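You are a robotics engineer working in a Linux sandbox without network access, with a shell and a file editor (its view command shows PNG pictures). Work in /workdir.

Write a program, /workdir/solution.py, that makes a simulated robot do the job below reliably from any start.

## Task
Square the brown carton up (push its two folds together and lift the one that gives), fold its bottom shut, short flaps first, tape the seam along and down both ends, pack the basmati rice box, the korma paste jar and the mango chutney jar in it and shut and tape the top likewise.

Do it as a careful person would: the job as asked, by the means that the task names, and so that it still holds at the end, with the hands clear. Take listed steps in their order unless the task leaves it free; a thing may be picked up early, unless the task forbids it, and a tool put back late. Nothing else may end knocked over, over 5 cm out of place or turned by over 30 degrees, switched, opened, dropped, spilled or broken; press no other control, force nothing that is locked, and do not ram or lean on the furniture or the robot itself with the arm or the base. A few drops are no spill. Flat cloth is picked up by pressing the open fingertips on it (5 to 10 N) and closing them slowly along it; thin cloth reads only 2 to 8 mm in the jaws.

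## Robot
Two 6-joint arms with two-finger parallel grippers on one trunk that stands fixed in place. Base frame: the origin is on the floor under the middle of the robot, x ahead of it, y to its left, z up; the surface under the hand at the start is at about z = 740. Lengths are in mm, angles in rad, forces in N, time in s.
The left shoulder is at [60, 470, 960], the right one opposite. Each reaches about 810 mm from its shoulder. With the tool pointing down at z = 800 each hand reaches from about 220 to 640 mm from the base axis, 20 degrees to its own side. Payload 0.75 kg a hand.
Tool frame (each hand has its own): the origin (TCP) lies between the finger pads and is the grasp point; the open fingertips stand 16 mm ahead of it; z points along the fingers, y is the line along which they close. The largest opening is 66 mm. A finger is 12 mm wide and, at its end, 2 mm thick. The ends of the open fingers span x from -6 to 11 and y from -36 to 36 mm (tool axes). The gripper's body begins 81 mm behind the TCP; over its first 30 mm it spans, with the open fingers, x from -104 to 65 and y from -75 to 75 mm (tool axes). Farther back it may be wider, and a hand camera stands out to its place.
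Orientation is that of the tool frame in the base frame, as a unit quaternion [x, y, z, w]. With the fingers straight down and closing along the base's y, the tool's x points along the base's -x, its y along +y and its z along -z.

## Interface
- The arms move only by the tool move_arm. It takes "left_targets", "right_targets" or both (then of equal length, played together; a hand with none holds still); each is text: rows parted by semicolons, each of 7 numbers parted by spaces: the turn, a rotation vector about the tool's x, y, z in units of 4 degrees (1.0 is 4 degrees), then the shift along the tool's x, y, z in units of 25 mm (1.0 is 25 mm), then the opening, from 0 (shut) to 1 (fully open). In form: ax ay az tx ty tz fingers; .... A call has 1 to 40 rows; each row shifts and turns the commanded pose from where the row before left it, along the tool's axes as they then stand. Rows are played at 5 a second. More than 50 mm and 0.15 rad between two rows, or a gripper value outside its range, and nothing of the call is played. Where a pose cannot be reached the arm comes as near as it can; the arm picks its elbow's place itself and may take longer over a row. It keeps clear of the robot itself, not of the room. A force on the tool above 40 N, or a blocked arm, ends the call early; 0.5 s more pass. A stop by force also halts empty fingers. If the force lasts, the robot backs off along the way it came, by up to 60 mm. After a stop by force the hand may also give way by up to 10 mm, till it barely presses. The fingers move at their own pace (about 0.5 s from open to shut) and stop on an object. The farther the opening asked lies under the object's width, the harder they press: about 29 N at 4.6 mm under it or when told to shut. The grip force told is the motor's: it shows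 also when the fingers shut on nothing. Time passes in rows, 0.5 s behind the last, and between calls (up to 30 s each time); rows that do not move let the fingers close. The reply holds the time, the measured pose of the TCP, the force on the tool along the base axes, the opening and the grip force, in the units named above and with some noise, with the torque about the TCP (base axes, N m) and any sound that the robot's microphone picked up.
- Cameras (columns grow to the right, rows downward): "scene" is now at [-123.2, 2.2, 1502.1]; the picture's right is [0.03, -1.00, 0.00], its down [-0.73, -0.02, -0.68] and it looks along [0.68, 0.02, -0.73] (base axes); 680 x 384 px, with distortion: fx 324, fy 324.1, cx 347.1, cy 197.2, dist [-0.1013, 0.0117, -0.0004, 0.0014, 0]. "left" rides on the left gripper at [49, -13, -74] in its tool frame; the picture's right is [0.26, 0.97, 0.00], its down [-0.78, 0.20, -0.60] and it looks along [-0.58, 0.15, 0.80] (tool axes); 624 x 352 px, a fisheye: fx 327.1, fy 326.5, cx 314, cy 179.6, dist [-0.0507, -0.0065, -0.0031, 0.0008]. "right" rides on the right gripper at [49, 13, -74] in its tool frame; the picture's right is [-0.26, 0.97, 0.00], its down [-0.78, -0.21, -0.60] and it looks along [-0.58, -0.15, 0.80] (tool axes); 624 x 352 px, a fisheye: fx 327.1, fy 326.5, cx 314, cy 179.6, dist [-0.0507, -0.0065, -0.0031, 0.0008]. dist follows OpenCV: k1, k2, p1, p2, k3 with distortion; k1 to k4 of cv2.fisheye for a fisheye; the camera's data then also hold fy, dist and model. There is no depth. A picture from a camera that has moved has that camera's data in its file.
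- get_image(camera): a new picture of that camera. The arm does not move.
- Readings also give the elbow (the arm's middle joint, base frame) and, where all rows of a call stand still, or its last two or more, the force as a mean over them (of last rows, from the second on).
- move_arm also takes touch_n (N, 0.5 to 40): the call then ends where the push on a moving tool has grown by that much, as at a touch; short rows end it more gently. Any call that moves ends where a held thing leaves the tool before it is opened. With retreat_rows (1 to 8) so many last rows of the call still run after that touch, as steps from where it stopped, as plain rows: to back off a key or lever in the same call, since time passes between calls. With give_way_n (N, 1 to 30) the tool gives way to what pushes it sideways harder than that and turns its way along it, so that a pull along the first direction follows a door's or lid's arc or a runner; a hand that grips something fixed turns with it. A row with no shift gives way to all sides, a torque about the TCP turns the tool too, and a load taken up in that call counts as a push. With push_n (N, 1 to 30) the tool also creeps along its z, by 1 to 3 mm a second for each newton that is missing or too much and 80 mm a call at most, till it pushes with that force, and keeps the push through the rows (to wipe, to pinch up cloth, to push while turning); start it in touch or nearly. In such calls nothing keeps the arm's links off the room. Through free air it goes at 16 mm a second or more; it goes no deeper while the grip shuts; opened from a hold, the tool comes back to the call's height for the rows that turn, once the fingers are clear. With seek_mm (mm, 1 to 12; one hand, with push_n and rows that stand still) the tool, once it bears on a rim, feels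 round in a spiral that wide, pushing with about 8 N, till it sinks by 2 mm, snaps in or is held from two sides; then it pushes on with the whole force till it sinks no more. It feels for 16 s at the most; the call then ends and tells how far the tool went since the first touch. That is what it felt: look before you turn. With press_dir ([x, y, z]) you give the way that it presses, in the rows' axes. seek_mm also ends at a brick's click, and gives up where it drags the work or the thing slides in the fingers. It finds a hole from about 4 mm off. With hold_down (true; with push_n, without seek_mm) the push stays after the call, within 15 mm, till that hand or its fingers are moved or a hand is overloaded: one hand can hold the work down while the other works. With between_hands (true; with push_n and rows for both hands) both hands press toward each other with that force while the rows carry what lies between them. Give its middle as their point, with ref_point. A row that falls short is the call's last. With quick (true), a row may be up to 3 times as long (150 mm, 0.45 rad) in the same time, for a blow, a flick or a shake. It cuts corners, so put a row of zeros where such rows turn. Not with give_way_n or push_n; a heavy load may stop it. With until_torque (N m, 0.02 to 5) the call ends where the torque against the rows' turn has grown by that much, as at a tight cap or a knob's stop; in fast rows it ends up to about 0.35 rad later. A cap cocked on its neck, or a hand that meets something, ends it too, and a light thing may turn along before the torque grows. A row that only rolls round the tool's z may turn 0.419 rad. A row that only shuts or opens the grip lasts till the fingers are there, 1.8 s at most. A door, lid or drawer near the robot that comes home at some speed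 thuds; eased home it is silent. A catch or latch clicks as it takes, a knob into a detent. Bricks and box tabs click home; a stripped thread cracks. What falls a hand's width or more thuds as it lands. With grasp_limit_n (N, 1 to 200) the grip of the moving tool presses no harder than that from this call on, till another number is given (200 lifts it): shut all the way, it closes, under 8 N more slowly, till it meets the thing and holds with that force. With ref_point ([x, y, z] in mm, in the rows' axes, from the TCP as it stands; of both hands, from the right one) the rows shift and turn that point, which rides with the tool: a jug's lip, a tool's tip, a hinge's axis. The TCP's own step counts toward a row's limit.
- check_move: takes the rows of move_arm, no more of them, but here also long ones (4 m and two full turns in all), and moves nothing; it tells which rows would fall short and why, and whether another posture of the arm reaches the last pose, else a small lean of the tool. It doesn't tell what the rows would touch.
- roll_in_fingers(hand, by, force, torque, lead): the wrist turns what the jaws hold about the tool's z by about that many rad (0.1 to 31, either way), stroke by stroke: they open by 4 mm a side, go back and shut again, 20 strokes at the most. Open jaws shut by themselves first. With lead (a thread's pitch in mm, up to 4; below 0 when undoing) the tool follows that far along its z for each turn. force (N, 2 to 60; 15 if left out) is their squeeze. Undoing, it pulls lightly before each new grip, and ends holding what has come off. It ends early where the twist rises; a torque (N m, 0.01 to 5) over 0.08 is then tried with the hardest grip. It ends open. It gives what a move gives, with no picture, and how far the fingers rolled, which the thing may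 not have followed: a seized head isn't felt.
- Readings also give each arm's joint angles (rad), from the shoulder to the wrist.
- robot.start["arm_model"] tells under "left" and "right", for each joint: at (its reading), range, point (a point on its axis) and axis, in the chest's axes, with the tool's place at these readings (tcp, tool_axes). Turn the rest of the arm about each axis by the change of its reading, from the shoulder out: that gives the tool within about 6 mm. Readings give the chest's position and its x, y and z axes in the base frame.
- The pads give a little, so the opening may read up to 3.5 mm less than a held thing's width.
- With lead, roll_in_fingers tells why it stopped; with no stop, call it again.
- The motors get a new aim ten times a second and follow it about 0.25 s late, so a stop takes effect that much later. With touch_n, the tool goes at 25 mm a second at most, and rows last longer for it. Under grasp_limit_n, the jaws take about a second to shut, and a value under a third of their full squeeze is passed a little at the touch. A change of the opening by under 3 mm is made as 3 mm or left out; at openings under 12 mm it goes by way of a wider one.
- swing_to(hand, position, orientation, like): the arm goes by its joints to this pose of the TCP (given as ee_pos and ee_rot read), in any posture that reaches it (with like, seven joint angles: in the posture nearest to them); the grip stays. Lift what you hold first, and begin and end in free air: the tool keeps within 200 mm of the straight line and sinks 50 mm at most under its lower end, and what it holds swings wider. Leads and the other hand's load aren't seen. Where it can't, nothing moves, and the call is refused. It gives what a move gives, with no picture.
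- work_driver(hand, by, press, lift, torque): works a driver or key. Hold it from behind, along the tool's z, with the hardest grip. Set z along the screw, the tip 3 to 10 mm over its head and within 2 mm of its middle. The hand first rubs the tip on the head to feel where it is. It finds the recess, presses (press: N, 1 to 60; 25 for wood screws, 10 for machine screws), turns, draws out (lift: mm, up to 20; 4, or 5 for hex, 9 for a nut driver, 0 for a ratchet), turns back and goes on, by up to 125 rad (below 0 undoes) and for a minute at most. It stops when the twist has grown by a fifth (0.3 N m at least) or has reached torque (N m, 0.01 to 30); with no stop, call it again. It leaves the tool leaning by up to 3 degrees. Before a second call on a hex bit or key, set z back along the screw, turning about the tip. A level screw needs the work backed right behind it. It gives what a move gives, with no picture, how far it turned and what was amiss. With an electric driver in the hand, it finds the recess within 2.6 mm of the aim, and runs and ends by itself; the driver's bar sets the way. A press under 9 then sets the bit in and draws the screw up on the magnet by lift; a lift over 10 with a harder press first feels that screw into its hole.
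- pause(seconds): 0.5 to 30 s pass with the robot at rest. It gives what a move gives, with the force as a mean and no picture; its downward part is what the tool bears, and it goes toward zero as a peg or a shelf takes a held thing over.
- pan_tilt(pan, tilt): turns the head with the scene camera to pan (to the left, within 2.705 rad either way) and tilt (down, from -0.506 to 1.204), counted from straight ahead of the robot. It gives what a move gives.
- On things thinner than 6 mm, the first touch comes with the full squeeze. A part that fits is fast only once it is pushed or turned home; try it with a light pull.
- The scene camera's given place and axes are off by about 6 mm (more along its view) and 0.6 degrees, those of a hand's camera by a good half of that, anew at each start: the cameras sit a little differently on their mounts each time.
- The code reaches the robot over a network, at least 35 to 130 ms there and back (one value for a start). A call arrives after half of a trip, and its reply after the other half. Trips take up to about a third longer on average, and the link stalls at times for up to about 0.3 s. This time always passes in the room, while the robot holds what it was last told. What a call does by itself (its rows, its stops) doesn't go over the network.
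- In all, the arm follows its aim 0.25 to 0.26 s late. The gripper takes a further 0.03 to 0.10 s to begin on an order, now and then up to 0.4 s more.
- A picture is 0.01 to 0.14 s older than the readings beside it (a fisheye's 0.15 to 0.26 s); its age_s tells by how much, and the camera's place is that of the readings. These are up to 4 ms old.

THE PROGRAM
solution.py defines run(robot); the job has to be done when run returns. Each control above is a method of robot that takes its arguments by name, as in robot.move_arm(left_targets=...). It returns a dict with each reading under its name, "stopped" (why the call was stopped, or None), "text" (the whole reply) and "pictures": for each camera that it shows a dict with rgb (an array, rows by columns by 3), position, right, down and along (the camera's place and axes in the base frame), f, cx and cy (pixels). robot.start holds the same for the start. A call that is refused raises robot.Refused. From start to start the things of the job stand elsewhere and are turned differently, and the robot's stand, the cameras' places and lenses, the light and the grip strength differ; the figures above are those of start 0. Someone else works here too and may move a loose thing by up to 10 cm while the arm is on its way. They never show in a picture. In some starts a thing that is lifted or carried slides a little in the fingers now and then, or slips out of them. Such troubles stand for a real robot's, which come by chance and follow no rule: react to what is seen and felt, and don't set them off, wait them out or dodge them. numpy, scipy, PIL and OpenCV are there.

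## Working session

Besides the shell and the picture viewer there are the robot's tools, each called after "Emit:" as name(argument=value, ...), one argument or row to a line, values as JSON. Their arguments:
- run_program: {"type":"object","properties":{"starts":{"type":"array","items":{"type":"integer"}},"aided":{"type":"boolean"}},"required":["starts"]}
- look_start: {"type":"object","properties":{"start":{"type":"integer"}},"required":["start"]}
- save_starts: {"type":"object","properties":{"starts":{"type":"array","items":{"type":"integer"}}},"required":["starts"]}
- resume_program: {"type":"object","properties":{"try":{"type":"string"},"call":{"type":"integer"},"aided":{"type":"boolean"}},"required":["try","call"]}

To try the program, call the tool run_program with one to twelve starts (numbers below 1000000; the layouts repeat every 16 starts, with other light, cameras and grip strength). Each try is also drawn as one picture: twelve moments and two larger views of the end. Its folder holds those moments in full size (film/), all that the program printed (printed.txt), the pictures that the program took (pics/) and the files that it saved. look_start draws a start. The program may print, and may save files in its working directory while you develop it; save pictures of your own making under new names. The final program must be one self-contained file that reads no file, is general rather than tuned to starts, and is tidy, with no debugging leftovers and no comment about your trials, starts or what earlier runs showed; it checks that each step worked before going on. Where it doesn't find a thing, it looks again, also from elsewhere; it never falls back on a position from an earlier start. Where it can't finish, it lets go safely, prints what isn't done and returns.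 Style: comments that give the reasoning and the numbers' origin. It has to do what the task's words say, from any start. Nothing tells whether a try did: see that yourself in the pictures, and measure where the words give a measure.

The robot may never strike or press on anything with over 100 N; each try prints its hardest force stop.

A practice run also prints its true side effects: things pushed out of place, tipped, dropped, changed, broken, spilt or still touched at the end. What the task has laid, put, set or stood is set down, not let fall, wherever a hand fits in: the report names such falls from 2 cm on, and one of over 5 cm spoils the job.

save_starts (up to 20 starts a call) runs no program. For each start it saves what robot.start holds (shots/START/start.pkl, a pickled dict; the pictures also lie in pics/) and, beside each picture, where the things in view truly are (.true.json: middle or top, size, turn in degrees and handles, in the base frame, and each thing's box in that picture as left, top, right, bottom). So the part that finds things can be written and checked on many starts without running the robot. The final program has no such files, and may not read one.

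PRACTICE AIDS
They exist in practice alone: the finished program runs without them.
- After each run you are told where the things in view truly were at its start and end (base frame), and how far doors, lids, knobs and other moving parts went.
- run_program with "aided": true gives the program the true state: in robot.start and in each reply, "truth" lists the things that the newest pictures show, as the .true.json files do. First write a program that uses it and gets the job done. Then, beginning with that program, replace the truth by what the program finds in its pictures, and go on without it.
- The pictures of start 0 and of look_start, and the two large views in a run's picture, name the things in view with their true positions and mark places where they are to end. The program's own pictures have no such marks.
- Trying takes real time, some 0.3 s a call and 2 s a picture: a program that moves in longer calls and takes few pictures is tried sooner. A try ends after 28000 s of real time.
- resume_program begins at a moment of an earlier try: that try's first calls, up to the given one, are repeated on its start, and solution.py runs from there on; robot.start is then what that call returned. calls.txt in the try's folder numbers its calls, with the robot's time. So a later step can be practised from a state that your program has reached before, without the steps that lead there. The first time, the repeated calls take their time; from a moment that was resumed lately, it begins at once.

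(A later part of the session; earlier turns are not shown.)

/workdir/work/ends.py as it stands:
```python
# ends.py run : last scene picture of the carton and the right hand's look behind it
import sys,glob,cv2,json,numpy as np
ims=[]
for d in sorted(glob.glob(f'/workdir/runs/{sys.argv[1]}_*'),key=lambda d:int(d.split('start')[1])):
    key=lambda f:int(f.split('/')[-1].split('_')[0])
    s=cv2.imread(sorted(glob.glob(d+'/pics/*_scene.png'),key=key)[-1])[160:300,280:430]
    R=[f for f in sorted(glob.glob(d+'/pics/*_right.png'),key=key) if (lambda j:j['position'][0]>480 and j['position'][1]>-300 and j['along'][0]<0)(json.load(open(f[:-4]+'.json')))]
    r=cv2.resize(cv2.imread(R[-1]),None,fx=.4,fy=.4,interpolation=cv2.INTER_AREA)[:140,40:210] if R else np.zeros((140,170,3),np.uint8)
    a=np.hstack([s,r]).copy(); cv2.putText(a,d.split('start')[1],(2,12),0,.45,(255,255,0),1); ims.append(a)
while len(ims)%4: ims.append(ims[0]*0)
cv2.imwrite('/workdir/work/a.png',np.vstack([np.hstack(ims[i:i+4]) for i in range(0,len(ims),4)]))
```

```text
truly, at the start (base frame, mm): brown carton middle [437.0, -145.0, 742.0], turned -89.0 degrees; basmati rice box middle [556.0, 176.0, 773.0], turned -138.0 degrees; brown carton inside top [392.0, -146.0, 818.0], turned -89.0 degrees; korma paste jar middle [387.0, 24.0, 773.0], turned 79.0 degrees; mango chutney jar middle [299.0, 35.0, 773.0], turned 11.0 degrees; lid middle [387.0, 24.0, 802.0], turned 79.0 degrees; lid middle [299.0, 35.0, 802.0], turned 11.0 degrees; gold star middle [445.0, 245.0, 777.0], turned -90.0 degrees; red candle middle [532.0, 273.0, 773.0], turned 90.0 degrees; wooden bead middle [380.0, 306.0, 752.0], turned 90.0 degrees; brown carton front bottom flap middle [348.0, -146.0, 742.0], turned to 0.0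 degrees (shut 90.0, open 0.0); brown carton left bottom flap middle [352.0, -111.0, 748.0], turned to 0.0 degrees (shut 90.0, open 0.0); brown carton back bottom flap middle [351.0, -296.0, 751.0], turned to 0.0 degrees (shut 90.0, open 0.0); white candle middle [577.0, 273.0, 773.0], turned 90.0 degrees; wooden bead middle [442.0, 337.0, 752.0], turned 90.0 degrees; white candle middle [532.0, 318.0, 773.0], turned 90.0 degrees
truly, at the end (base frame, mm): brown carton middle [386.0, 15.0, 792.0], turned -32.0 degrees; wooden bead middle [380.0, 430.0, 752.0], turned 90.0 degrees; wooden bead middle [380.0, 368.0, 752.0], turned 90.0 degrees; wooden bead middle [442.0, 399.0, 752.0], turned 90.0 degrees; wooden bead middle [380.0, 306.0, 752.0], turned 90.0 degrees; wooden bead middle [442.0, 337.0, 752.0], turned 90.0 degrees; red candle middle [532.0, 408.0, 773.0], turned 90.0 degrees; red tree stand middle [485.0, 610.0, 855.0], turned -90.0 degrees; white candle middle [532.0, 363.0, 773.0], turned 90.0 degrees; gold star middle [445.0, 245.0, 777.0], turned -90.0 degrees; white candle middle [532.0, 318.0, 773.0], turned 90.0 degrees; red candle middle [577.0, 408.0, 773.0], turned 90.0 degrees; red candle middle [577.0, 363.0, 773.0], turned 90.0 degrees; red candle middle [532.0, 273.0, 773.0], turned 90.0 degrees; red tape gun middle [553.0, -595.0, 769.0], turned 10.0 degrees; candle holder middle [555.0, 340.0, 748.0], turned -90.0 degrees
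truly, parts that move: brown carton front bottom flap turns from 90 (shut) to 0 (open) degrees: 0 at the start, -0.2 to 90.4 on the way, 90 at the end; brown carton left bottom flap turns from 90 (shut) to 0 (open) degrees: 0 at the start, 0 to 151.6 on the way, 90 at the end; brown carton back bottom flap turns from 90 (shut) to 0 (open) degrees: 0 at the start, -2.6 to 90.4 on the way, 90 at the end; brown carton left wall turns from 90 (shut) to 0 (open) degrees: 2 at the start, 2 to 135 on the way, 87.4 at the end; brown carton back wall turns from 90 (shut) to 0 (open) degrees: 178 at the start, 45 to 178 on the way, 92.6 at the end; brown carton left top flap turns from 90 (shut) to 0 (open) degrees: 0 at the start, -73.5 to 109.9 on the way, 90 at the end; brown carton front top flap turns from 90 (shut) to 0 (open) degrees: 0 at the start, -79 to 90.3 on the way, 90.3 at the end; brown carton back top flap turns from 90 (shut) to 0 (open) degrees: 0 at the start, -76 to 90.4 on the way, 90.2 at the end
make_room: the rice box is not under the hand

start 144: the program ran to its end; ended at 1084 s after 500 calls; force stops 0; side effects: none; picture: runs/164_start144/film.png
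truly, at the start (base frame, mm): brown carton middle [404.0, -145.0, 742.0], turned -99.0 degrees; basmati rice box middle [599.0, 146.0, 773.0], turned 169.0 degrees; brown carton inside top [360.0, -138.0, 818.0], turned -99.0 degrees; korma paste jar middle [384.0, 104.0, 773.0], turned -155.0 degrees; mango chutney jar middle [480.0, 38.0, 773.0], turned 110.0 degrees; lid middle [384.0, 104.0, 802.0], turned -155.0 degrees; brown carton left wall middle [410.0, -111.0, 748.0], turned to 2.0 degrees (shut 90.0, open 0.0); brown carton front bottom flap middle [317.0, -131.0, 742.0], turned to 0.0 degrees (shut 90.0, open 0.0); brown carton left bottom flap middle [326.0, -97.0, 748.0], turned to 0.0 degrees (shut 90.0, open 0.0); brown carton back wall middle [380.0, -293.0, 751.0], turned to 178.0 degrees (shut 90.0, open 0.0); brown carton back bottom flap middle [293.0, -279.0, 751.0], turned to 0.0 degrees (shut 90.0, open 0.0); brown carton left top flap middle [494.0, -125.0, 748.0], turned to 0.0 degrees (shut 90.0, open 0.0); brown carton front top flap middle [492.0, -160.0, 742.0], turned to 0.0 degrees (shut 90.0, open 0.0); brown carton back top flap middle [468.0, -308.0, 751.0], turned to 0.0 degrees (shut 90.0, open 0.0); lid middle [480.0, 38.0, 802.0], turned 110.0 degrees; gold star middle [445.0, 295.0, 777.0], turned -90.0 degrees
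truly, at the end (base frame, mm): brown carton middle [388.0, 15.0, 792.0], turned -31.0 degrees; wooden bead middle [380.0, 480.0, 752.0], turned 90.0 degrees; wooden bead middle [380.0, 418.0, 752.0], turned 90.0 degrees; wooden bead middle [380.0, 356.0, 752.0], turned 90.0 degrees; wooden bead middle [442.0, 449.0, 752.0], turned 90.0 degrees; red tape gun middle [449.0, -520.0, 769.0], turned 1.0 degrees; wooden bead middle [442.0, 387.0, 752.0], turned 90.0 degrees; gold star middle [445.0, 295.0, 777.0], turned -90.0 degrees; red candle middle [532.0, 458.0, 773.0], turned 90.0 degrees; white candle middle [532.0, 413.0, 773.0], turned 90.0 degrees; white candle middle [532.0, 368.0, 773.0], turned 90.0 degrees; red tree stand middle [485.0, 660.0, 855.0], turned -90.0 degrees; red candle middle [532.0, 323.0, 773.0], turned 90.0 degrees; red candle middle [577.0, 458.0, 773.0], turned 90.0 degrees; red candle middle [577.0, 413.0, 773.0], turned 90.0 degrees; candle holder middle [555.0, 390.0, 748.0], turned -90.0 degrees
truly, parts that move: brown carton left wall turns from 90 (shut) to 0 (open) degrees: 2 at the start, 2 to 135 on the way, 89.2 at the end; brown carton front bottom flap turns from 90 (shut) to 0 (open) degrees: 0 at the start, -0.3 to 90.6 on the way, 90 at the end; brown carton left bottom flap turns from 90 (shut) to 0 (open) degrees: 0 at the start, 0 to 151.1 on the way, 90 at the end; brown carton back wall turns from 90 (shut) to 0 (open) degrees: 178 at the start, 45 to 178 on the way, 90.8 at the end; brown carton back bottom flap turns from 90 (shut) to 0 (open) degrees: 0 at the start, -3.5 to 90.6 on the way, 90 at the end; brown carton left top flap turns from 90 (shut) to 0 (open) degrees: 0 at the start, -71.8 to 109.9 on the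 way, 90 at the end; brown carton front top flap turns from 90 (shut) to 0 (open) degrees: 0 at the start, -74.1 to 90.3 on the way, 90.3 at the end; brown carton back top flap turns from 90 (shut) to 0 (open) degrees: 0 at the start, -78 to 90.6 on the way, 90.2 at the end

start 145: the program ran to its end; ended at 1097 s after 494 calls; force stops 0; side effects: none; picture: runs/164_start145/film.png
truly, at the start (base frame, mm): brown carton middle [393.0, -140.0, 742.0], turned -100.0 degrees; basmati rice box middle [548.0, 122.0, 773.0], turned -7.0 degrees; brown carton inside top [349.0, -133.0, 818.0], turned -100.0 degrees; korma paste jar middle [419.0, 52.0, 773.0], turned 98.0 degrees; mango chutney jar middle [389.0, 157.0, 773.0], turned 29.0 degrees; lid middle [389.0, 157.0, 802.0], turned 29.0 degrees; lid middle [419.0, 52.0, 802.0], turned 98.0 degrees; brown carton back wall middle [368.0, -288.0, 751.0], turned to 178.0 degrees (shut 90.0, open 0.0); brown carton back bottom flap middle [280.0, -273.0, 751.0], turned to 0.0 degrees (shut 90.0, open 0.0); gold star middle [395.0, 345.0, 777.0], turned -90.0 degrees; brown carton left wall middle [399.0, -106.0, 748.0], turned to 2.0 degrees (shut 90.0, open 0.0); brown carton left bottom flap middle [315.0, -92.0, 748.0], turned to 0.0 degrees (shut 90.0, open 0.0); brown carton front bottom flap middle [305.0, -126.0, 742.0], turned to 0.0 degrees (shut 90.0, open 0.0); brown carton back top flap middle [455.0, -303.0, 751.0], turned to 0.0 degrees (shut 90.0, open 0.0); brown carton front top flap middle [480.0, -155.0, 742.0], turned to 0.0 degrees (shut 90.0, open 0.0); brown carton left top flap middle [482.0, -120.0, 748.0], turned to 0.0 degrees (shut 90.0, open 0.0)
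truly, at the end (base frame, mm): brown carton middle [391.0, 14.0, 792.0], turned -32.0 degrees; wooden bead middle [330.0, 468.0, 752.0], turned 90.0 degrees; wooden bead middle [330.0, 530.0, 752.0], turned 90.0 degrees; wooden bead middle [330.0, 406.0, 752.0], turned 90.0 degrees; wooden bead middle [392.0, 499.0, 752.0], turned 90.0 degrees; wooden bead middle [392.0, 437.0, 752.0], turned 90.0 degrees; red tape gun middle [418.0, -509.0, 769.0], turned 10.0 degrees; gold star middle [395.0, 345.0, 777.0], turned -90.0 degrees; white candle middle [482.0, 463.0, 773.0], turned 90.0 degrees; red candle middle [482.0, 508.0, 773.0], turned 90.0 degrees; white candle middle [482.0, 418.0, 773.0], turned 90.0 degrees; red candle middle [482.0, 373.0, 773.0], turned 90.0 degrees; red candle middle [527.0, 463.0, 773.0], turned 90.0 degrees; red candle middle [527.0, 508.0, 773.0], turned 90.0 degrees; white candle middle [527.0, 418.0, 773.0], turned 90.0 degrees; candle holder middle [505.0, 440.0, 748.0], turned -90.0 degrees
truly, parts that move: brown carton back wall turns from 90 (shut) to 0 (open) degrees: 178 at the start, 45 to 178 on the way, 91.2 at the end; brown carton back bottom flap turns from 90 (shut) to 0 (open) degrees: 0 at the start, -2.9 to 90.6 on the way, 90 at the end; brown carton left wall turns from 90 (shut) to 0 (open) degrees: 2 at the start, 2 to 135 on the way, 88.8 at the end; brown carton left bottom flap turns from 90 (shut) to 0 (open) degrees: 0 at the start, 0 to 152 on the way, 89.7 at the end; brown carton front bottom flap turns from 90 (shut) to 0 (open) degrees: 0 at the start, 0 to 90.6 on the way, 90 at the end; brown carton back top flap turns from 90 (shut) to 0 (open) degrees: 0 at the start, -79.2 to 90.5 on the way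, 90.2 at the end; brown carton front top flap turns from 90 (shut) to 0 (open) degrees: 0 at the start, -76.8 to 90.4 on the way, 90.3 at the end; brown carton left top flap turns from 90 (shut) to 0 (open) degrees: 0 at the start, -72.5 to 110.3 on the way, 90 at the end

start 146: the program ran to its end; ended at 1081 s after 496 calls; force stops 0; side effects: none; picture: runs/164_start146/film.png
truly, at the start (base frame, mm): brown carton middle [401.0, -248.0, 742.0], turned -102.0 degrees; basmati rice box middle [400.0, 42.0, 773.0], turned 103.0 degrees; brown carton inside top [357.0, -239.0, 818.0], turned -102.0 degrees; korma paste jar middle [312.0, 194.0, 773.0], turned 125.0 degrees; mango chutney jar middle [545.0, 93.0, 773.0], turned -130.0 degrees; brown carton left bottom flap middle [325.0, -196.0, 748.0], turned to 0.0 degrees (shut 90.0, open 0.0); brown carton left wall middle [408.0, -214.0, 748.0], turned to 2.0 degrees (shut 90.0, open 0.0); brown carton front bottom flap middle [314.0, -229.0, 742.0], turned to 0.0 degrees (shut 90.0, open 0.0); lid middle [312.0, 194.0, 802.0], turned 125.0 degrees; brown carton left top flap middle [491.0, -232.0, 748.0], turned to 0.0 degrees (shut 90.0, open 0.0); brown carton front top flap middle [487.0, -267.0, 742.0], turned to 0.0 degrees (shut 90.0, open 0.0); brown carton back bottom flap middle [282.0, -376.0, 751.0], turned to 0.0 degrees (shut 90.0, open 0.0); brown carton back wall middle [369.0, -395.0, 751.0], turned to 178.0 degrees (shut 90.0, open 0.0); lid middle [545.0, 93.0, 802.0], turned -130.0 degrees; gold star middle [395.0, 245.0, 777.0], turned -90.0 degrees; brown carton back top flap middle [456.0, -414.0, 751.0], turned to 0.0 degrees (shut 90.0, open 0.0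)
truly, at the end (base frame, mm): brown carton middle [393.0, 2.0, 792.0], turned -35.0 degrees; wooden bead middle [330.0, 430.0, 752.0], turned 90.0 degrees; wooden bead middle [330.0, 368.0, 752.0], turned 90.0 degrees; wooden bead middle [392.0, 399.0, 752.0], turned 90.0 degrees; red candle middle [482.0, 408.0, 773.0], turned 90.0 degrees; wooden bead middle [392.0, 337.0, 752.0], turned 90.0 degrees; wooden bead middle [330.0, 306.0, 752.0], turned 90.0 degrees; white candle middle [482.0, 363.0, 773.0], turned 90.0 degrees; red tree stand middle [435.0, 610.0, 855.0], turned -90.0 degrees; red candle middle [527.0, 408.0, 773.0], turned 90.0 degrees; white candle middle [482.0, 318.0, 773.0], turned 90.0 degrees; red tape gun middle [468.0, -615.0, 769.0], turned 9.0 degrees; gold star middle [395.0, 245.0, 777.0], turned -90.0 degrees; red candle middle [527.0, 363.0, 773.0], turned 90.0 degrees; red candle middle [482.0, 273.0, 773.0], turned 90.0 degrees; candle holder middle [505.0, 340.0, 748.0], turned -90.0 degrees
truly, parts that move: brown carton left bottom flap turns from 90 (shut) to 0 (open) degrees: 0 at the start, 0 to 150.8 on the way, 89.7 at the end; brown carton left wall turns from 90 (shut) to 0 (open) degrees: 2 at the start, 2 to 135 on the way, 88.2 at the end; brown carton front bottom flap turns from 90 (shut) to 0 (open) degrees: 0 at the start, -3.4 to 90.6 on the way, 90 at the end; brown carton left top flap turns from 90 (shut) to 0 (open) degrees: 0 at the start, -71.7 to 110.1 on the way, 90 at the end; brown carton front top flap turns from 90 (shut) to 0 (open) degrees: 0 at the start, -74.2 to 90.3 on the way, 90.3 at the end; brown carton back bottom flap turns from 90 (shut) to 0 (open) degrees: 0 at the start, -2.9 to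 90.6 on the way, 90 at the end; brown carton back wall turns from 90 (shut) to 0 (open) degrees: 178 at the start, 45 to 178 on the way, 91.8 at the end; brown carton back top flap turns from 90 (shut) to 0 (open) degrees: 0 at the start, -76.8 to 90.4 on the way, 90.2 at the end
pack: the carton has been moved

start 147: the program ran to its end; ended at 1008 s after 453 calls; force stops 0; side effects: none; picture: runs/164_start147/film.png
truly, at the start (base frame, mm): brown carton middle [445.0, -55.0, 742.0], turned -90.0 degrees; basmati rice box middle [561.0, 149.0, 773.0], turned 129.0 degrees; brown carton inside top [400.0, -55.0, 818.0], turned -90.0 degrees; korma paste jar middle [395.0, 218.0, 773.0], turned 142.0 degrees; mango chutney jar middle [500.0, 273.0, 773.0], turned -144.0 degrees; lid middle [395.0, 218.0, 802.0], turned 142.0 degrees; lid middle [500.0, 273.0, 802.0], turned -144.0 degrees; gold star middle [445.0, 395.0, 777.0], turned -90.0 degrees; brown carton left bottom flap middle [360.0, -20.0, 748.0], turned to 0.0 degrees (shut 90.0, open 0.0); brown carton front bottom flap middle [356.0, -55.0, 742.0], turned to 0.0 degrees (shut 90.0, open 0.0); brown carton back bottom flap middle [356.0, -205.0, 751.0], turned to 0.0 degrees (shut 90.0, open 0.0); brown carton left wall middle [445.0, -20.0, 748.0], turned to 2.0 degrees (shut 90.0, open 0.0); wooden bead middle [380.0, 456.0, 752.0], turned 90.0 degrees; red candle middle [532.0, 423.0, 773.0], turned 90.0 degrees; brown carton left top flap middle [530.0, -20.0, 748.0], turned to 0.0 degrees (shut 90.0, open 0.0); brown carton back wall middle [445.0, -205.0, 751.0], turned to 178.0 degrees (shut 90.0, open 0.0)
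truly, at the end (base frame, mm): brown carton middle [393.0, 9.0, 792.0], turned -33.0 degrees; wooden bead middle [380.0, 456.0, 752.0], turned 90.0 degrees; wooden bead middle [380.0, 518.0, 752.0], turned 90.0 degrees; gold star middle [445.0, 395.0, 777.0], turned -90.0 degrees; wooden bead middle [380.0, 580.0, 752.0], turned 90.0 degrees; wooden bead middle [442.0, 487.0, 752.0], turned 90.0 degrees; wooden bead middle [442.0, 549.0, 752.0], turned 90.0 degrees; red tape gun middle [459.0, -470.0, 769.0], turned 10.0 degrees; white candle middle [532.0, 468.0, 773.0], turned 90.0 degrees; red candle middle [532.0, 423.0, 773.0], turned 90.0 degrees; white candle middle [532.0, 513.0, 773.0], turned 90.0 degrees; red candle middle [532.0, 558.0, 773.0], turned 90.0 degrees; white candle middle [577.0, 468.0, 773.0], turned 90.0 degrees; white candle middle [577.0, 423.0, 773.0], turned 90.0 degrees; red candle middle [577.0, 513.0, 773.0], turned 90.0 degrees; candle holder middle [555.0, 490.0, 748.0], turned -90.0 degrees
truly, parts that move: brown carton left bottom flap turns from 90 (shut) to 0 (open) degrees: 0 at the start, 0 to 148.6 on the way, 89.9 at the end; brown carton front bottom flap turns from 90 (shut) to 0 (open) degrees: 0 at the start, -0.8 to 90.4 on the way, 90 at the end; brown carton back bottom flap turns from 90 (shut) to 0 (open) degrees: 0 at the start, -2.8 to 90.4 on the way, 90 at the end; brown carton left wall turns from 90 (shut) to 0 (open) degrees: 2 at the start, 2 to 135 on the way, 87.4 at the end; brown carton left top flap turns from 90 (shut) to 0 (open) degrees: 0 at the start, -76.5 to 110 on the way, 90 at the end; brown carton back wall turns from 90 (shut) to 0 (open) degrees: 178 at the start, 45 to 178 on the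 way, 92.6 at the end; brown carton front top flap turns from 90 (shut) to 0 (open) degrees: 0 at the start, -76.3 to 90.3 on the way, 90.3 at the end; brown carton back top flap turns from 90 (shut) to 0 (open) degrees: 0 at the start, -74.1 to 90.4 on the way, 90.2 at the end

start 148: the program ran to its end; ended at 1050 s after 485 calls; force stops 0; side effects: none; picture: runs/164_start148/film.png
truly, at the start (base frame, mm): brown carton middle [416.0, -123.0, 742.0], turned -95.0 degrees; basmati rice box middle [575.0, 154.0, 773.0], turned -12.0 degrees; brown carton inside top [372.0, -119.0, 818.0], turned -95.0 degrees; korma paste jar middle [304.0, 58.0, 773.0], turned 22.0 degrees; mango chutney jar middle [403.0, 205.0, 773.0], turned -109.0 degrees; brown carton left bottom flap middle [335.0, -81.0, 748.0], turned to 0.0 degrees (shut 90.0, open 0.0); lid middle [304.0, 58.0, 802.0], turned 22.0 degrees; brown carton front bottom flap middle [328.0, -115.0, 742.0], turned to 0.0 degrees (shut 90.0, open 0.0); brown carton left wall middle [419.0, -88.0, 748.0], turned to 2.0 degrees (shut 90.0, open 0.0); lid middle [403.0, 205.0, 802.0], turned -109.0 degrees; brown carton back bottom flap middle [314.0, -265.0, 751.0], turned to 0.0 degrees (shut 90.0, open 0.0); brown carton left top flap middle [504.0, -96.0, 748.0], turned to 0.0 degrees (shut 90.0, open 0.0); brown carton back wall middle [403.0, -273.0, 751.0], turned to 178.0 degrees (shut 90.0, open 0.0); brown carton front top flap middle [505.0, -131.0, 742.0], turned to 0.0 degrees (shut 90.0, open 0.0); brown carton back top flap middle [491.0, -280.0, 751.0], turned to 0.0 degrees (shut 90.0, open 0.0); gold star middle [395.0, 345.0, 777.0], turned -90.0 degrees
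truly, at the end (base frame, mm): brown carton middle [394.0, 12.0, 792.0], turned -31.0 degrees; wooden bead middle [330.0, 468.0, 752.0], turned 90.0 degrees; wooden bead middle [330.0, 406.0, 752.0], turned 90.0 degrees; wooden bead middle [330.0, 530.0, 752.0], turned 90.0 degrees; wooden bead middle [392.0, 437.0, 752.0], turned 90.0 degrees; red tape gun middle [410.0, -516.0, 769.0], turned 11.0 degrees; wooden bead middle [392.0, 499.0, 752.0], turned 90.0 degrees; gold star middle [395.0, 345.0, 777.0], turned -90.0 degrees; white candle middle [482.0, 463.0, 773.0], turned 90.0 degrees; red candle middle [482.0, 508.0, 773.0], turned 90.0 degrees; white candle middle [482.0, 418.0, 773.0], turned 90.0 degrees; red candle middle [482.0, 373.0, 773.0], turned 90.0 degrees; red candle middle [527.0, 463.0, 773.0], turned 90.0 degrees; red candle middle [527.0, 508.0, 773.0], turned 90.0 degrees; white candle middle [527.0, 418.0, 773.0], turned 90.0 degrees; candle holder middle [505.0, 440.0, 748.0], turned -90.0 degrees
truly, parts that move: brown carton left bottom flap turns from 90 (shut) to 0 (open) degrees: 0 at the start, 0 to 150.3 on the way, 89.9 at the end; brown carton front bottom flap turns from 90 (shut) to 0 (open) degrees: 0 at the start, -0.6 to 90.6 on the way, 90 at the end; brown carton left wall turns from 90 (shut) to 0 (open) degrees: 2 at the start, 2 to 135 on the way, 87.4 at the end; brown carton back bottom flap turns from 90 (shut) to 0 (open) degrees: 0 at the start, -2.6 to 90.6 on the way, 90 at the end; brown carton left top flap turns from 90 (shut) to 0 (open) degrees: 0 at the start, -73.8 to 109.9 on the way, 90 at the end; brown carton back wall turns from 90 (shut) to 0 (open) degrees: 178 at the start, 45 to 178 on the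 way, 92.6 at the end; brown carton front top flap turns from 90 (shut) to 0 (open) degrees: 0 at the start, -77.1 to 90.3 on the way, 90.3 at the end; brown carton back top flap turns from 90 (shut) to 0 (open) degrees: 0 at the start, -74 to 90.4 on the way, 90.2 at the end

start 149: the program ran to its end; ended at 1388 s after 695 calls; force stops 10, the hardest at 40 N; side effects: none; picture: runs/164_start149/film.png
truly, at the start (base frame, mm): brown carton middle [477.0, -84.0, 742.0], turned -108.0 degrees; basmati rice box middle [664.0, 201.0, 773.0], turned -175.0 degrees; brown carton inside top [435.0, -70.0, 818.0], turned -108.0 degrees; korma paste jar middle [383.0, 107.0, 773.0], turned -79.0 degrees; mango chutney jar middle [548.0, 132.0, 773.0], turned 138.0 degrees; lid middle [383.0, 107.0, 802.0], turned -79.0 degrees; red tree stand middle [535.0, 710.0, 855.0], turned -90.0 degrees; brown carton front bottom flap middle [393.0, -57.0, 742.0], turned to 0.0 degrees (shut 90.0, open 0.0); brown carton left bottom flap middle [407.0, -25.0, 748.0], turned to 0.0 degrees (shut 90.0, open 0.0); brown carton back bottom flap middle [347.0, -200.0, 751.0], turned to 0.0 degrees (shut 90.0, open 0.0); wooden bead middle [430.0, 530.0, 752.0], turned 90.0 degrees; brown carton left wall middle [488.0, -50.0, 748.0], turned to 2.0 degrees (shut 90.0, open 0.0); brown carton back wall middle [432.0, -227.0, 751.0], turned to 178.0 degrees (shut 90.0, open 0.0); wooden bead middle [430.0, 468.0, 752.0], turned 90.0 degrees; wooden bead middle [492.0, 499.0, 752.0], turned 90.0 degrees; lid middle [548.0, 132.0, 802.0], turned 138.0 degrees
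truly, at the end (base frame, mm): brown carton middle [391.0, 9.0, 792.0], turned -32.0 degrees; wooden bead middle [430.0, 468.0, 752.0], turned 90.0 degrees; wooden bead middle [430.0, 406.0, 752.0], turned 90.0 degrees; wooden bead middle [430.0, 530.0, 752.0], turned 90.0 degrees; wooden bead middle [492.0, 437.0, 752.0], turned 90.0 degrees; wooden bead middle [492.0, 499.0, 752.0], turned 90.0 degrees; gold star middle [495.0, 345.0, 777.0], turned -90.0 degrees; red tape gun middle [505.0, -504.0, 769.0], turned 20.0 degrees; white candle middle [582.0, 463.0, 773.0], turned 90.0 degrees; red candle middle [582.0, 508.0, 773.0], turned 90.0 degrees; white candle middle [582.0, 418.0, 773.0], turned 90.0 degrees; red candle middle [582.0, 373.0, 773.0], turned 90.0 degrees; red candle middle [627.0, 463.0, 773.0], turned 90.0 degrees; candle holder middle [605.0, 440.0, 748.0], turned -90.0 degrees; red candle middle [627.0, 508.0, 773.0], turned 90.0 degrees; white candle middle [627.0, 418.0, 773.0], turned 90.0 degrees
truly, parts that move: brown carton front bottom flap turns from 90 (shut) to 0 (open) degrees: 0 at the start, -1.4 to 90.4 on the way, 90 at the end; brown carton left bottom flap turns from 90 (shut) to 0 (open) degrees: 0 at the start, -0.8 to 150.2 on the way, 89.7 at the end; brown carton back bottom flap turns from 90 (shut) to 0 (open) degrees: 0 at the start, -2.7 to 90.3 on the way, 90 at the end; brown carton left wall turns from 90 (shut) to 0 (open) degrees: 2 at the start, 2 to 135 on the way, 87.4 at the end; brown carton back wall turns from 90 (shut) to 0 (open) degrees: 178 at the start, 45 to 178 on the way, 92.6 at the end; brown carton left top flap turns from 90 (shut) to 0 (open) degrees: 0 at the start, -72.9 to 110.8 on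 the way, 90 at the end; brown carton front top flap turns from 90 (shut) to 0 (open) degrees: 0 at the start, -73 to 90.3 on the way, 90.3 at the end; brown carton back top flap turns from 90 (shut) to 0 (open) degrees: 0 at the start, -77.6 to 90.4 on the way, 90.2 at the end
make_room: the rice box is not under the hand
make_room: stopped in row 7 (left hand): the force on the tool passed its limit at 40 N (the readings are from after the stop); the commanded pose is now the measured one
make_room: stopped in row 6 (left hand): the force on the tool passed its limit at 40 N (the readings are from after the stop); the commanded pose is now the measured one
make_room: stopped in row 6 (left hand): the force on the tool passed its limit at 40 N (the readings are from after the stop); the commanded pose is now the measured one
make_room: stopped in row 6 (left hand): the force on the tool passed its limit at 40 N (the readings are from after the stop); the commanded pose is now the measured one
tape: stopped in row 2 (right hand): the force on the tool passed its limit at 40 N (the readings are from after the stop); the commanded pose is now the measured one

start 150: the program ran to its end; ended at 1054 s after 469 calls; force stops 0; side effects: none; picture: runs/164_start150/film.png
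truly, at the start (base frame, mm): basmati rice box middle [490.0, -28.0, 773.0], turned -100.0 degrees; brown carton inside top [400.0, -205.0, 818.0], turned -90.0 degrees; korma paste jar middle [604.0, 99.0, 773.0], turned 142.0 degrees; mango chutney jar middle [493.0, 167.0, 773.0], turned 62.0 degrees; brown carton left bottom flap middle [360.0, -170.0, 748.0], turned to 0.0 degrees (shut 90.0, open 0.0); brown carton front bottom flap middle [356.0, -205.0, 742.0], turned to 0.0 degrees (shut 90.0, open 0.0); brown carton left wall middle [445.0, -170.0, 748.0], turned to 2.0 degrees (shut 90.0, open 0.0); brown carton back bottom flap middle [356.0, -355.0, 751.0], turned to 0.0 degrees (shut 90.0, open 0.0); brown carton left top flap middle [530.0, -170.0, 748.0], turned to 0.0 degrees (shut 90.0, open 0.0); red tree stand middle [485.0, 610.0, 855.0], turned -90.0 degrees; brown carton back wall middle [445.0, -355.0, 751.0], turned to 178.0 degrees (shut 90.0, open 0.0); brown carton front top flap middle [534.0, -205.0, 742.0], turned to 0.0 degrees (shut 90.0, open 0.0); brown carton back top flap middle [534.0, -355.0, 751.0], turned to 0.0 degrees (shut 90.0, open 0.0); wooden bead middle [380.0, 430.0, 752.0], turned 90.0 degrees; wooden bead middle [442.0, 399.0, 752.0], turned 90.0 degrees; carton leaflet middle [732.0, -280.0, 873.0], turned -90.0 degrees
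truly, at the end (base frame, mm): brown carton middle [387.0, 14.0, 792.0], turned -30.0 degrees; wooden bead middle [380.0, 430.0, 752.0], turned 90.0 degrees; wooden bead middle [380.0, 368.0, 752.0], turned 90.0 degrees; wooden bead middle [442.0, 399.0, 752.0], turned 90.0 degrees; wooden bead middle [380.0, 306.0, 752.0], turned 90.0 degrees; wooden bead middle [442.0, 337.0, 752.0], turned 90.0 degrees; red candle middle [532.0, 408.0, 773.0], turned 90.0 degrees; red tape gun middle [458.0, -623.0, 769.0], turned 11.0 degrees; red tree stand middle [485.0, 610.0, 855.0], turned -90.0 degrees; white candle middle [532.0, 363.0, 773.0], turned 90.0 degrees; gold star middle [445.0, 245.0, 777.0], turned -90.0 degrees; white candle middle [532.0, 318.0, 773.0], turned 90.0 degrees; red candle middle [577.0, 408.0, 773.0], turned 90.0 degrees; red candle middle [577.0, 363.0, 773.0], turned 90.0 degrees; red candle middle [532.0, 273.0, 773.0], turned 90.0 degrees; candle holder middle [555.0, 340.0, 748.0], turned -90.0 degrees
truly, parts that move: brown carton left bottom flap turns from 90 (shut) to 0 (open) degrees: 0 at the start, 0 to 150.7 on the way, 89.7 at the end; brown carton front bottom flap turns from 90 (shut) to 0 (open) degrees: 0 at the start, -0.1 to 90.6 on the way, 90 at the end; brown carton left wall turns from 90 (shut) to 0 (open) degrees: 2 at the start, 2 to 135 on the way, 89.6 at the end; brown carton back bottom flap turns from 90 (shut) to 0 (open) degrees: 0 at the start, -2.7 to 90.6 on the way, 90 at the end; brown carton left top flap turns from 90 (shut) to 0 (open) degrees: 0 at the start, -71.9 to 109.9 on the way, 90 at the end; brown carton back wall turns from 90 (shut) to 0 (open) degrees: 178 at the start, 45 to 178 on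 the way, 90.4 at the end; brown carton front top flap turns from 90 (shut) to 0 (open) degrees: 0 at the start, -71.3 to 90.4 on the way, 90.3 at the end; brown carton back top flap turns from 90 (shut) to 0 (open) degrees: 0 at the start, -80.4 to 90.9 on the way, 90.2 at the end

start 151: the program ran to its end; ended at 1095 s after 501 calls; force stops 0; side effects: none; picture: runs/164_start151/film.png
truly, at the start (base frame, mm): brown carton middle [395.0, -205.0, 742.0], turned -90.0 degrees; basmati rice box middle [560.0, 41.0, 773.0], turned 42.0 degrees; brown carton inside top [350.0, -205.0, 818.0], turned -90.0 degrees; korma paste jar middle [353.0, 42.0, 773.0], turned 1.0 degrees; mango chutney jar middle [447.0, 156.0, 773.0], turned -149.0 degrees; lid middle [353.0, 42.0, 802.0], turned 1.0 degrees; lid middle [447.0, 156.0, 802.0], turned -149.0 degrees; brown carton left wall middle [395.0, -170.0, 748.0], turned to 2.0 degrees (shut 90.0, open 0.0); brown carton left bottom flap middle [310.0, -170.0, 748.0], turned to 0.0 degrees (shut 90.0, open 0.0); brown carton front bottom flap middle [306.0, -205.0, 742.0], turned to 0.0 degrees (shut 90.0, open 0.0); brown carton back wall middle [395.0, -355.0, 751.0], turned to 178.0 degrees (shut 90.0, open 0.0); brown carton left top flap middle [480.0, -170.0, 748.0], turned to 0.0 degrees (shut 90.0, open 0.0); brown carton back bottom flap middle [306.0, -355.0, 751.0], turned to 0.0 degrees (shut 90.0, open 0.0); brown carton front top flap middle [484.0, -205.0, 742.0], turned to 0.0 degrees (shut 90.0, open 0.0); gold star middle [395.0, 245.0, 777.0], turned -90.0 degrees; brown carton back top flap middle [484.0, -355.0, 751.0], turned to 0.0 degrees (shut 90.0, open 0.0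)
truly, at the end (base frame, mm): brown carton middle [385.0, 29.0, 792.0], turned -32.0 degrees; wooden bead middle [330.0, 430.0, 752.0], turned 90.0 degrees; wooden bead middle [330.0, 368.0, 752.0], turned 90.0 degrees; wooden bead middle [392.0, 399.0, 752.0], turned 90.0 degrees; wooden bead middle [392.0, 337.0, 752.0], turned 90.0 degrees; red candle middle [482.0, 408.0, 773.0], turned 90.0 degrees; wooden bead middle [330.0, 306.0, 752.0], turned 90.0 degrees; red tape gun middle [408.0, -619.0, 769.0], turned 10.0 degrees; red tree stand middle [435.0, 610.0, 855.0], turned -90.0 degrees; white candle middle [482.0, 363.0, 773.0], turned 90.0 degrees; red candle middle [527.0, 408.0, 773.0], turned 90.0 degrees; white candle middle [482.0, 318.0, 773.0], turned 90.0 degrees; gold star middle [395.0, 244.0, 777.0], turned -89.0 degrees; red candle middle [527.0, 363.0, 773.0], turned 90.0 degrees; red candle middle [482.0, 273.0, 773.0], turned 90.0 degrees; candle holder middle [505.0, 340.0, 748.0], turned -90.0 degrees
truly, parts that move: brown carton left wall turns from 90 (shut) to 0 (open) degrees: 2 at the start, 2 to 135 on the way, 87.5 at the end; brown carton left bottom flap turns from 90 (shut) to 0 (open) degrees: 0 at the start, -0.2 to 152 on the way, 89.7 at the end; brown carton front bottom flap turns from 90 (shut) to 0 (open) degrees: 0 at the start, -0.3 to 90.6 on the way, 90 at the end; brown carton back wall turns from 90 (shut) to 0 (open) degrees: 178 at the start, 45 to 178 on the way, 92.5 at the end; brown carton left top flap turns from 90 (shut) to 0 (open) degrees: 0 at the start, -76.2 to 111.2 on the way, 90 at the end; brown carton back bottom flap turns from 90 (shut) to 0 (open) degrees: 0 at the start, -2.8 to 90.6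 on the way, 90 at the end; brown carton front top flap turns from 90 (shut) to 0 (open) degrees: 0 at the start, -74.5 to 90.3 on the way, 90.3 at the end; brown carton back top flap turns from 90 (shut) to 0 (open) degrees: 0 at the start, -78.4 to 90.4 on the way, 90.2 at the end
```

```bash
cd /workdir && python3 work/ends.py 164
```

```text
(no output)
```

View /workdir/work/a.png

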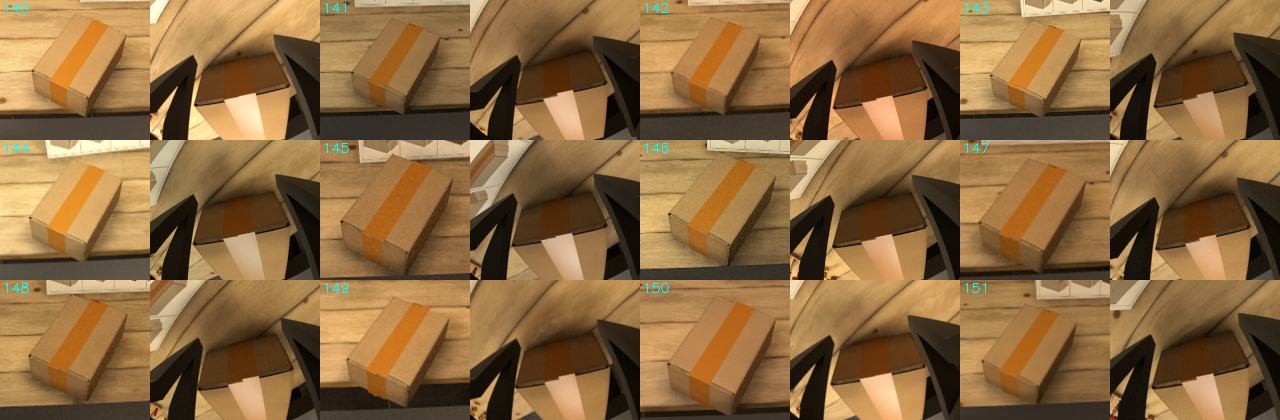

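```bash
cd /workdir && cat work/ends.py; ls runs/164_start149 runs/164_start149/film; ls runs/164_start149/pics | wc -l; grep -n "stop\|force" runs/164_start149/calls.txt | cut -c1-220 | head -30; head -5 runs/164_start149/calls.txt | cut -c1-300
```

```text
# ends.py run : last scene picture of the carton and the right hand's look behind it
import sys,glob,cv2,json,numpy as np
ims=[]
for d in sorted(glob.glob(f'/workdir/runs/{sys.argv[1]}_*'),key=lambda d:int(d.split('start')[1])):
    key=lambda f:int(f.split('/')[-1].split('_')[0])
    s=cv2.imread(sorted(glob.glob(d+'/pics/*_scene.png'),key=key)[-1])[160:300,280:430]
    R=[f for f in sorted(glob.glob(d+'/pics/*_right.png'),key=key) if (lambda j:j['position'][0]>480 and j['position'][1]>-300 and j['along'][0]<0)(json.load(open(f[:-4]+'.json')))]
    r=cv2.resize(cv2.imread(R[-1]),None,fx=.4,fy=.4,interpolation=cv2.INTER_AREA)[:140,40:210] if R else np.zeros((140,170,3),np.uint8)
    a=np.hstack([s,r]).copy(); cv2.putText(a,d.split('start')[1],(2,12),0,.45,(255,255,0),1); ims.append(a)
while len(ims)%4: ims.append(ims[0]*0)
cv2.imwrite('/workdir/work/a.png',np.vstack([np.hstack(ims[i:i+4]) for i in range(0,len(ims),4)]))
runs/164_start149:
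calls.txt
film
film.png
pics
printed.txt
solution.py

runs/164_start149/film:
00_0s.png
01_430s.png
02_565s.png
03_789s.png
04_944s.png
05_1030s.png
06_1114s.png
07_1213s.png
08_1248s.png
09_1379s.png
10_1380s.png
11_1388s.png
304
1 1.2 s pan_tilt
2 2.9 s swing_to
3 4.9 s swing_to
4 5.0 s get_image
5 5.8 s get_image
```

```bash
cd /workdir && cp -r src bak/src164 && sed -n 1,260p runs/164_start149/calls.txt | awk '{printf "%s:%s:%s  ", $1,$2,substr($4,1,5)} NR%10==0{print ""}'; ls runs/164_start149/pics/*.png | head -90 | xargs -n1 basename | tr '\n' ' '; cat work/pp.py
```

```text
1:1.2:pan_t  2:2.9:swing  3:4.9:swing  4:5.0:get_i  5:5.8:get_i  6:12.7:move_  7:13.8:pause  8:13.8:get_i  9:13.9:get_i  10:17.0:move_  
11:18.1:pause  12:18.2:get_i  13:18.4:get_i  14:22.6:move_  15:23.7:pause  16:23.8:get_i  17:23.9:get_i  18:32.0:move_  19:33.1:pause  20:33.2:get_i  
21:33.3:get_i  22:40.4:move_  23:41.5:pause  24:41.6:get_i  25:41.7:get_i  26:49.8:move_  27:50.9:pause  28:51.0:get_i  29:51.1:get_i  30:55.3:move_  
31:56.4:pause  32:56.5:get_i  33:56.6:get_i  34:59.7:move_  35:60.8:pause  36:60.8:get_i  37:60.9:get_i  38:80.8:swing  39:83.1:swing  40:83.2:get_i  
41:83.6:get_i  42:84.0:get_i  43:87.1:move_  44:89.5:move_  45:89.5:get_i  46:90.5:move_  47:92.1:move_  48:93.3:move_  49:94.9:move_  50:97.1:move_  
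51:98.7:move_  52:100.3:move_  53:102.5:move_  54:103.9:move_  55:104.8:move_  56:105.9:move_  57:106.8:move_  58:108.7:move_  59:111.2:move_  60:112.8:swing  
61:112.9:get_i  62:113.3:get_i  63:113.8:get_i  64:116.9:move_  65:119.3:move_  66:119.3:get_i  67:120.5:move_  68:122.1:move_  69:123.3:move_  70:124.9:move_  
71:127.1:move_  72:128.7:move_  73:130.3:move_  74:132.5:move_  75:133.9:move_  76:134.8:move_  77:135.8:move_  78:136.8:move_  79:138.6:move_  80:141.2:move_  
81:143.0:swing  82:143.1:get_i  83:143.5:get_i  84:144.0:get_i  85:147.1:move_  86:149.3:move_  87:150.3:move_  88:150.4:get_i  89:154.3:move_  90:155.1:move_  
91:157.1:swing  92:157.9:swing  93:158.0:get_i  94:158.8:get_i  95:158.9:get_i  96:163.2:move_  97:164.3:pause  98:164.4:get_i  99:165.8:move_  100:166.9:pause  
101:167.0:get_i  102:169.5:swing  103:169.7:get_i  104:170.1:get_i  105:170.5:get_i  106:174.2:move_  107:176.4:move_  108:177.4:move_  109:177.5:get_i  110:178.7:move_  
111:180.5:move_  112:181.7:move_  113:183.5:move_  114:185.5:move_  115:186.9:move_  116:190.5:move_  117:191.3:move_  118:194.7:move_  119:196.9:move_  120:198.5:move_  
121:199.5:move_  122:200.5:move_  123:201.5:move_  124:203.3:move_  125:207.9:move_  126:208.9:move_  127:209.7:move_  128:211.7:swing  129:212.5:swing  130:212.6:get_i  
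131:213.4:get_i  132:213.8:get_i  133:217.5:move_  134:219.7:move_  135:220.7:move_  136:220.8:get_i  137:222.1:move_  138:223.8:move_  139:225.1:move_  140:226.0:move_  
141:227.6:move_  142:229.3:move_  143:230.8:move_  144:234.5:move_  145:235.5:move_  146:238.9:move_  147:241.1:move_  148:242.7:move_  149:243.7:move_  150:244.7:move_  
151:245.7:move_  152:246.6:move_  153:248.4:move_  154:253.2:move_  155:254.2:move_  156:255.0:move_  157:257.1:swing  158:257.9:swing  159:257.9:get_i  160:258.8:get_i  
161:259.2:get_i  162:262.9:move_  163:265.1:move_  164:266.1:move_  165:266.1:get_i  166:267.4:move_  167:268.9:move_  168:270.1:move_  169:271.1:move_  170:272.7:move_  
171:274.5:move_  172:276.0:move_  173:279.8:move_  174:280.8:move_  175:284.4:move_  176:286.6:move_  177:288.2:move_  178:289.2:move_  179:291.0:move_  180:295.6:move_  
181:296.6:move_  182:297.4:move_  183:299.4:swing  184:300.2:swing  185:300.3:get_i  186:301.2:get_i  187:301.6:get_i  188:305.6:move_  189:307.8:move_  190:308.8:move_  
191:308.9:get_i  192:310.1:move_  193:311.9:move_  194:313.1:move_  195:314.7:move_  196:316.3:move_  197:317.8:move_  198:319.3:move_  199:321.1:move_  200:325.3:move_  
201:326.2:move_  202:328.2:swing  203:329.0:swing  204:329.1:get_i  205:330.0:get_i  206:330.2:get_i  207:334.4:move_  208:335.5:pause  209:335.6:get_i  210:336.8:move_  
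211:337.9:pause  212:338.0:get_i  213:340.5:swing  214:340.6:get_i  215:341.0:get_i  216:341.4:get_i  217:345.1:move_  218:347.3:move_  219:348.3:move_  220:348.4:get_i  
221:349.6:move_  222:351.4:move_  223:352.6:move_  224:353.6:move_  225:354.6:move_  226:356.1:move_  227:358.4:move_  228:362.6:move_  229:364.4:move_  230:366.6:move_  
231:368.0:move_  232:368.9:move_  233:369.9:move_  234:370.9:move_  235:372.7:move_  236:375.5:move_  237:377.6:swing  238:377.7:get_i  239:378.1:get_i  240:378.5:get_i  
241:383.1:move_  242:385.9:move_  243:385.9:get_i  244:387.4:move_  245:388.4:move_  246:389.4:move_  247:390.4:move_  248:396.0:move_  249:399.2:move_  250:401.1:swing  
251:401.2:get_i  252:401.8:get_i  253:402.2:get_i  254:407.6:move_  255:410.5:move_  256:411.5:move_  257:411.6:get_i  258:413.1:move_  259:414.1:move_  260:415.0:move_  
000_left.png 000_right.png 000_scene.png 004_scene.png 005_scene.png 009_left.png 010_right.png 014_left.png 015_right.png 019_left.png 020_right.png 024_left.png 025_right.png 029_left.png 030_right.png 034_left.png 035_right.png 039_left.png 040_right.png 044_left.png 045_right.png 049_scene.png 050_scene.png 051_scene.png 055_left.png 075_scene.png 076_scene.png 077_scene.png 080_left.png 100_scene.png 101_scene.png 102_scene.png 106_left.png 112_scene.png 113_scene.png 114_scene.png 117_left.png 120_left.png 123_scene.png 124_scene.png 125_scene.png 129_left.png 154_scene.png 155_scene.png 156_scene.png 160_left.png 186_scene.png 187_scene.png 188_scene.png 192_left.png 214_scene.png 215_scene.png 216_scene.png 220_left.png 234_scene.png 235_scene.png 236_scene.png 239_left.png 242_left.png 244_scene.png 245_scene.png 246_scene.png 250_left.png 269_scene.png 270_scene.png 271_scene.png 274_scene.png 282_scene.png 283_scene.png 284_scene.png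 288_scene.png 299_scene.png 300_scene.png 301_scene.png 304_scene.png 316_scene.png 321_scene.png 322_scene.png 323_scene.png 326_scene.png 336_scene.png 337_scene.png 338_scene.png 341_scene.png 352_scene.png 359_scene.png 362_scene.png 377_scene.png 380_scene.png 386_scene.png # pp.py run_start cols scale name[:x0,y0,x1,y1] ...
import sys,glob,cv2,numpy as np
d,cols,sc=sys.argv[1],int(sys.argv[2]),float(sys.argv[3]); ims=[]
for a in sys.argv[4:]:
    n,_,box=a.partition(':'); dd=d
    if '/' in n: dd,n=n.split('/')
    f=sorted(glob.glob(f'/workdir/runs/{dd.replace("s","_start")}/pics/{n}*.png'))[0]; im=cv2.imread(f)
    if box: x0,y0,x1,y1=map(int,box.split(',')); im=im[y0:y1,x0:x1]
    im=cv2.resize(im,None,fx=sc,fy=sc,interpolation=cv2.INTER_CUBIC if sc>1 else cv2.INTER_AREA); cv2.putText(im,dd+' '+n,(2,12),0,.45,(255,255,0),1); ims.append(im)
h=max(a.shape[0] for a in ims); w=max(a.shape[1] for a in ims); M=np.zeros((h*-(-len(ims)//cols),w*cols,3),np.uint8)
for i,a in enumerate(ims): M[i//cols*h:i//cols*h+a.shape[0],i%cols*w:i%cols*w+a.shape[1]]=a
cv2.imwrite('/workdir/work/a.png',M)
```

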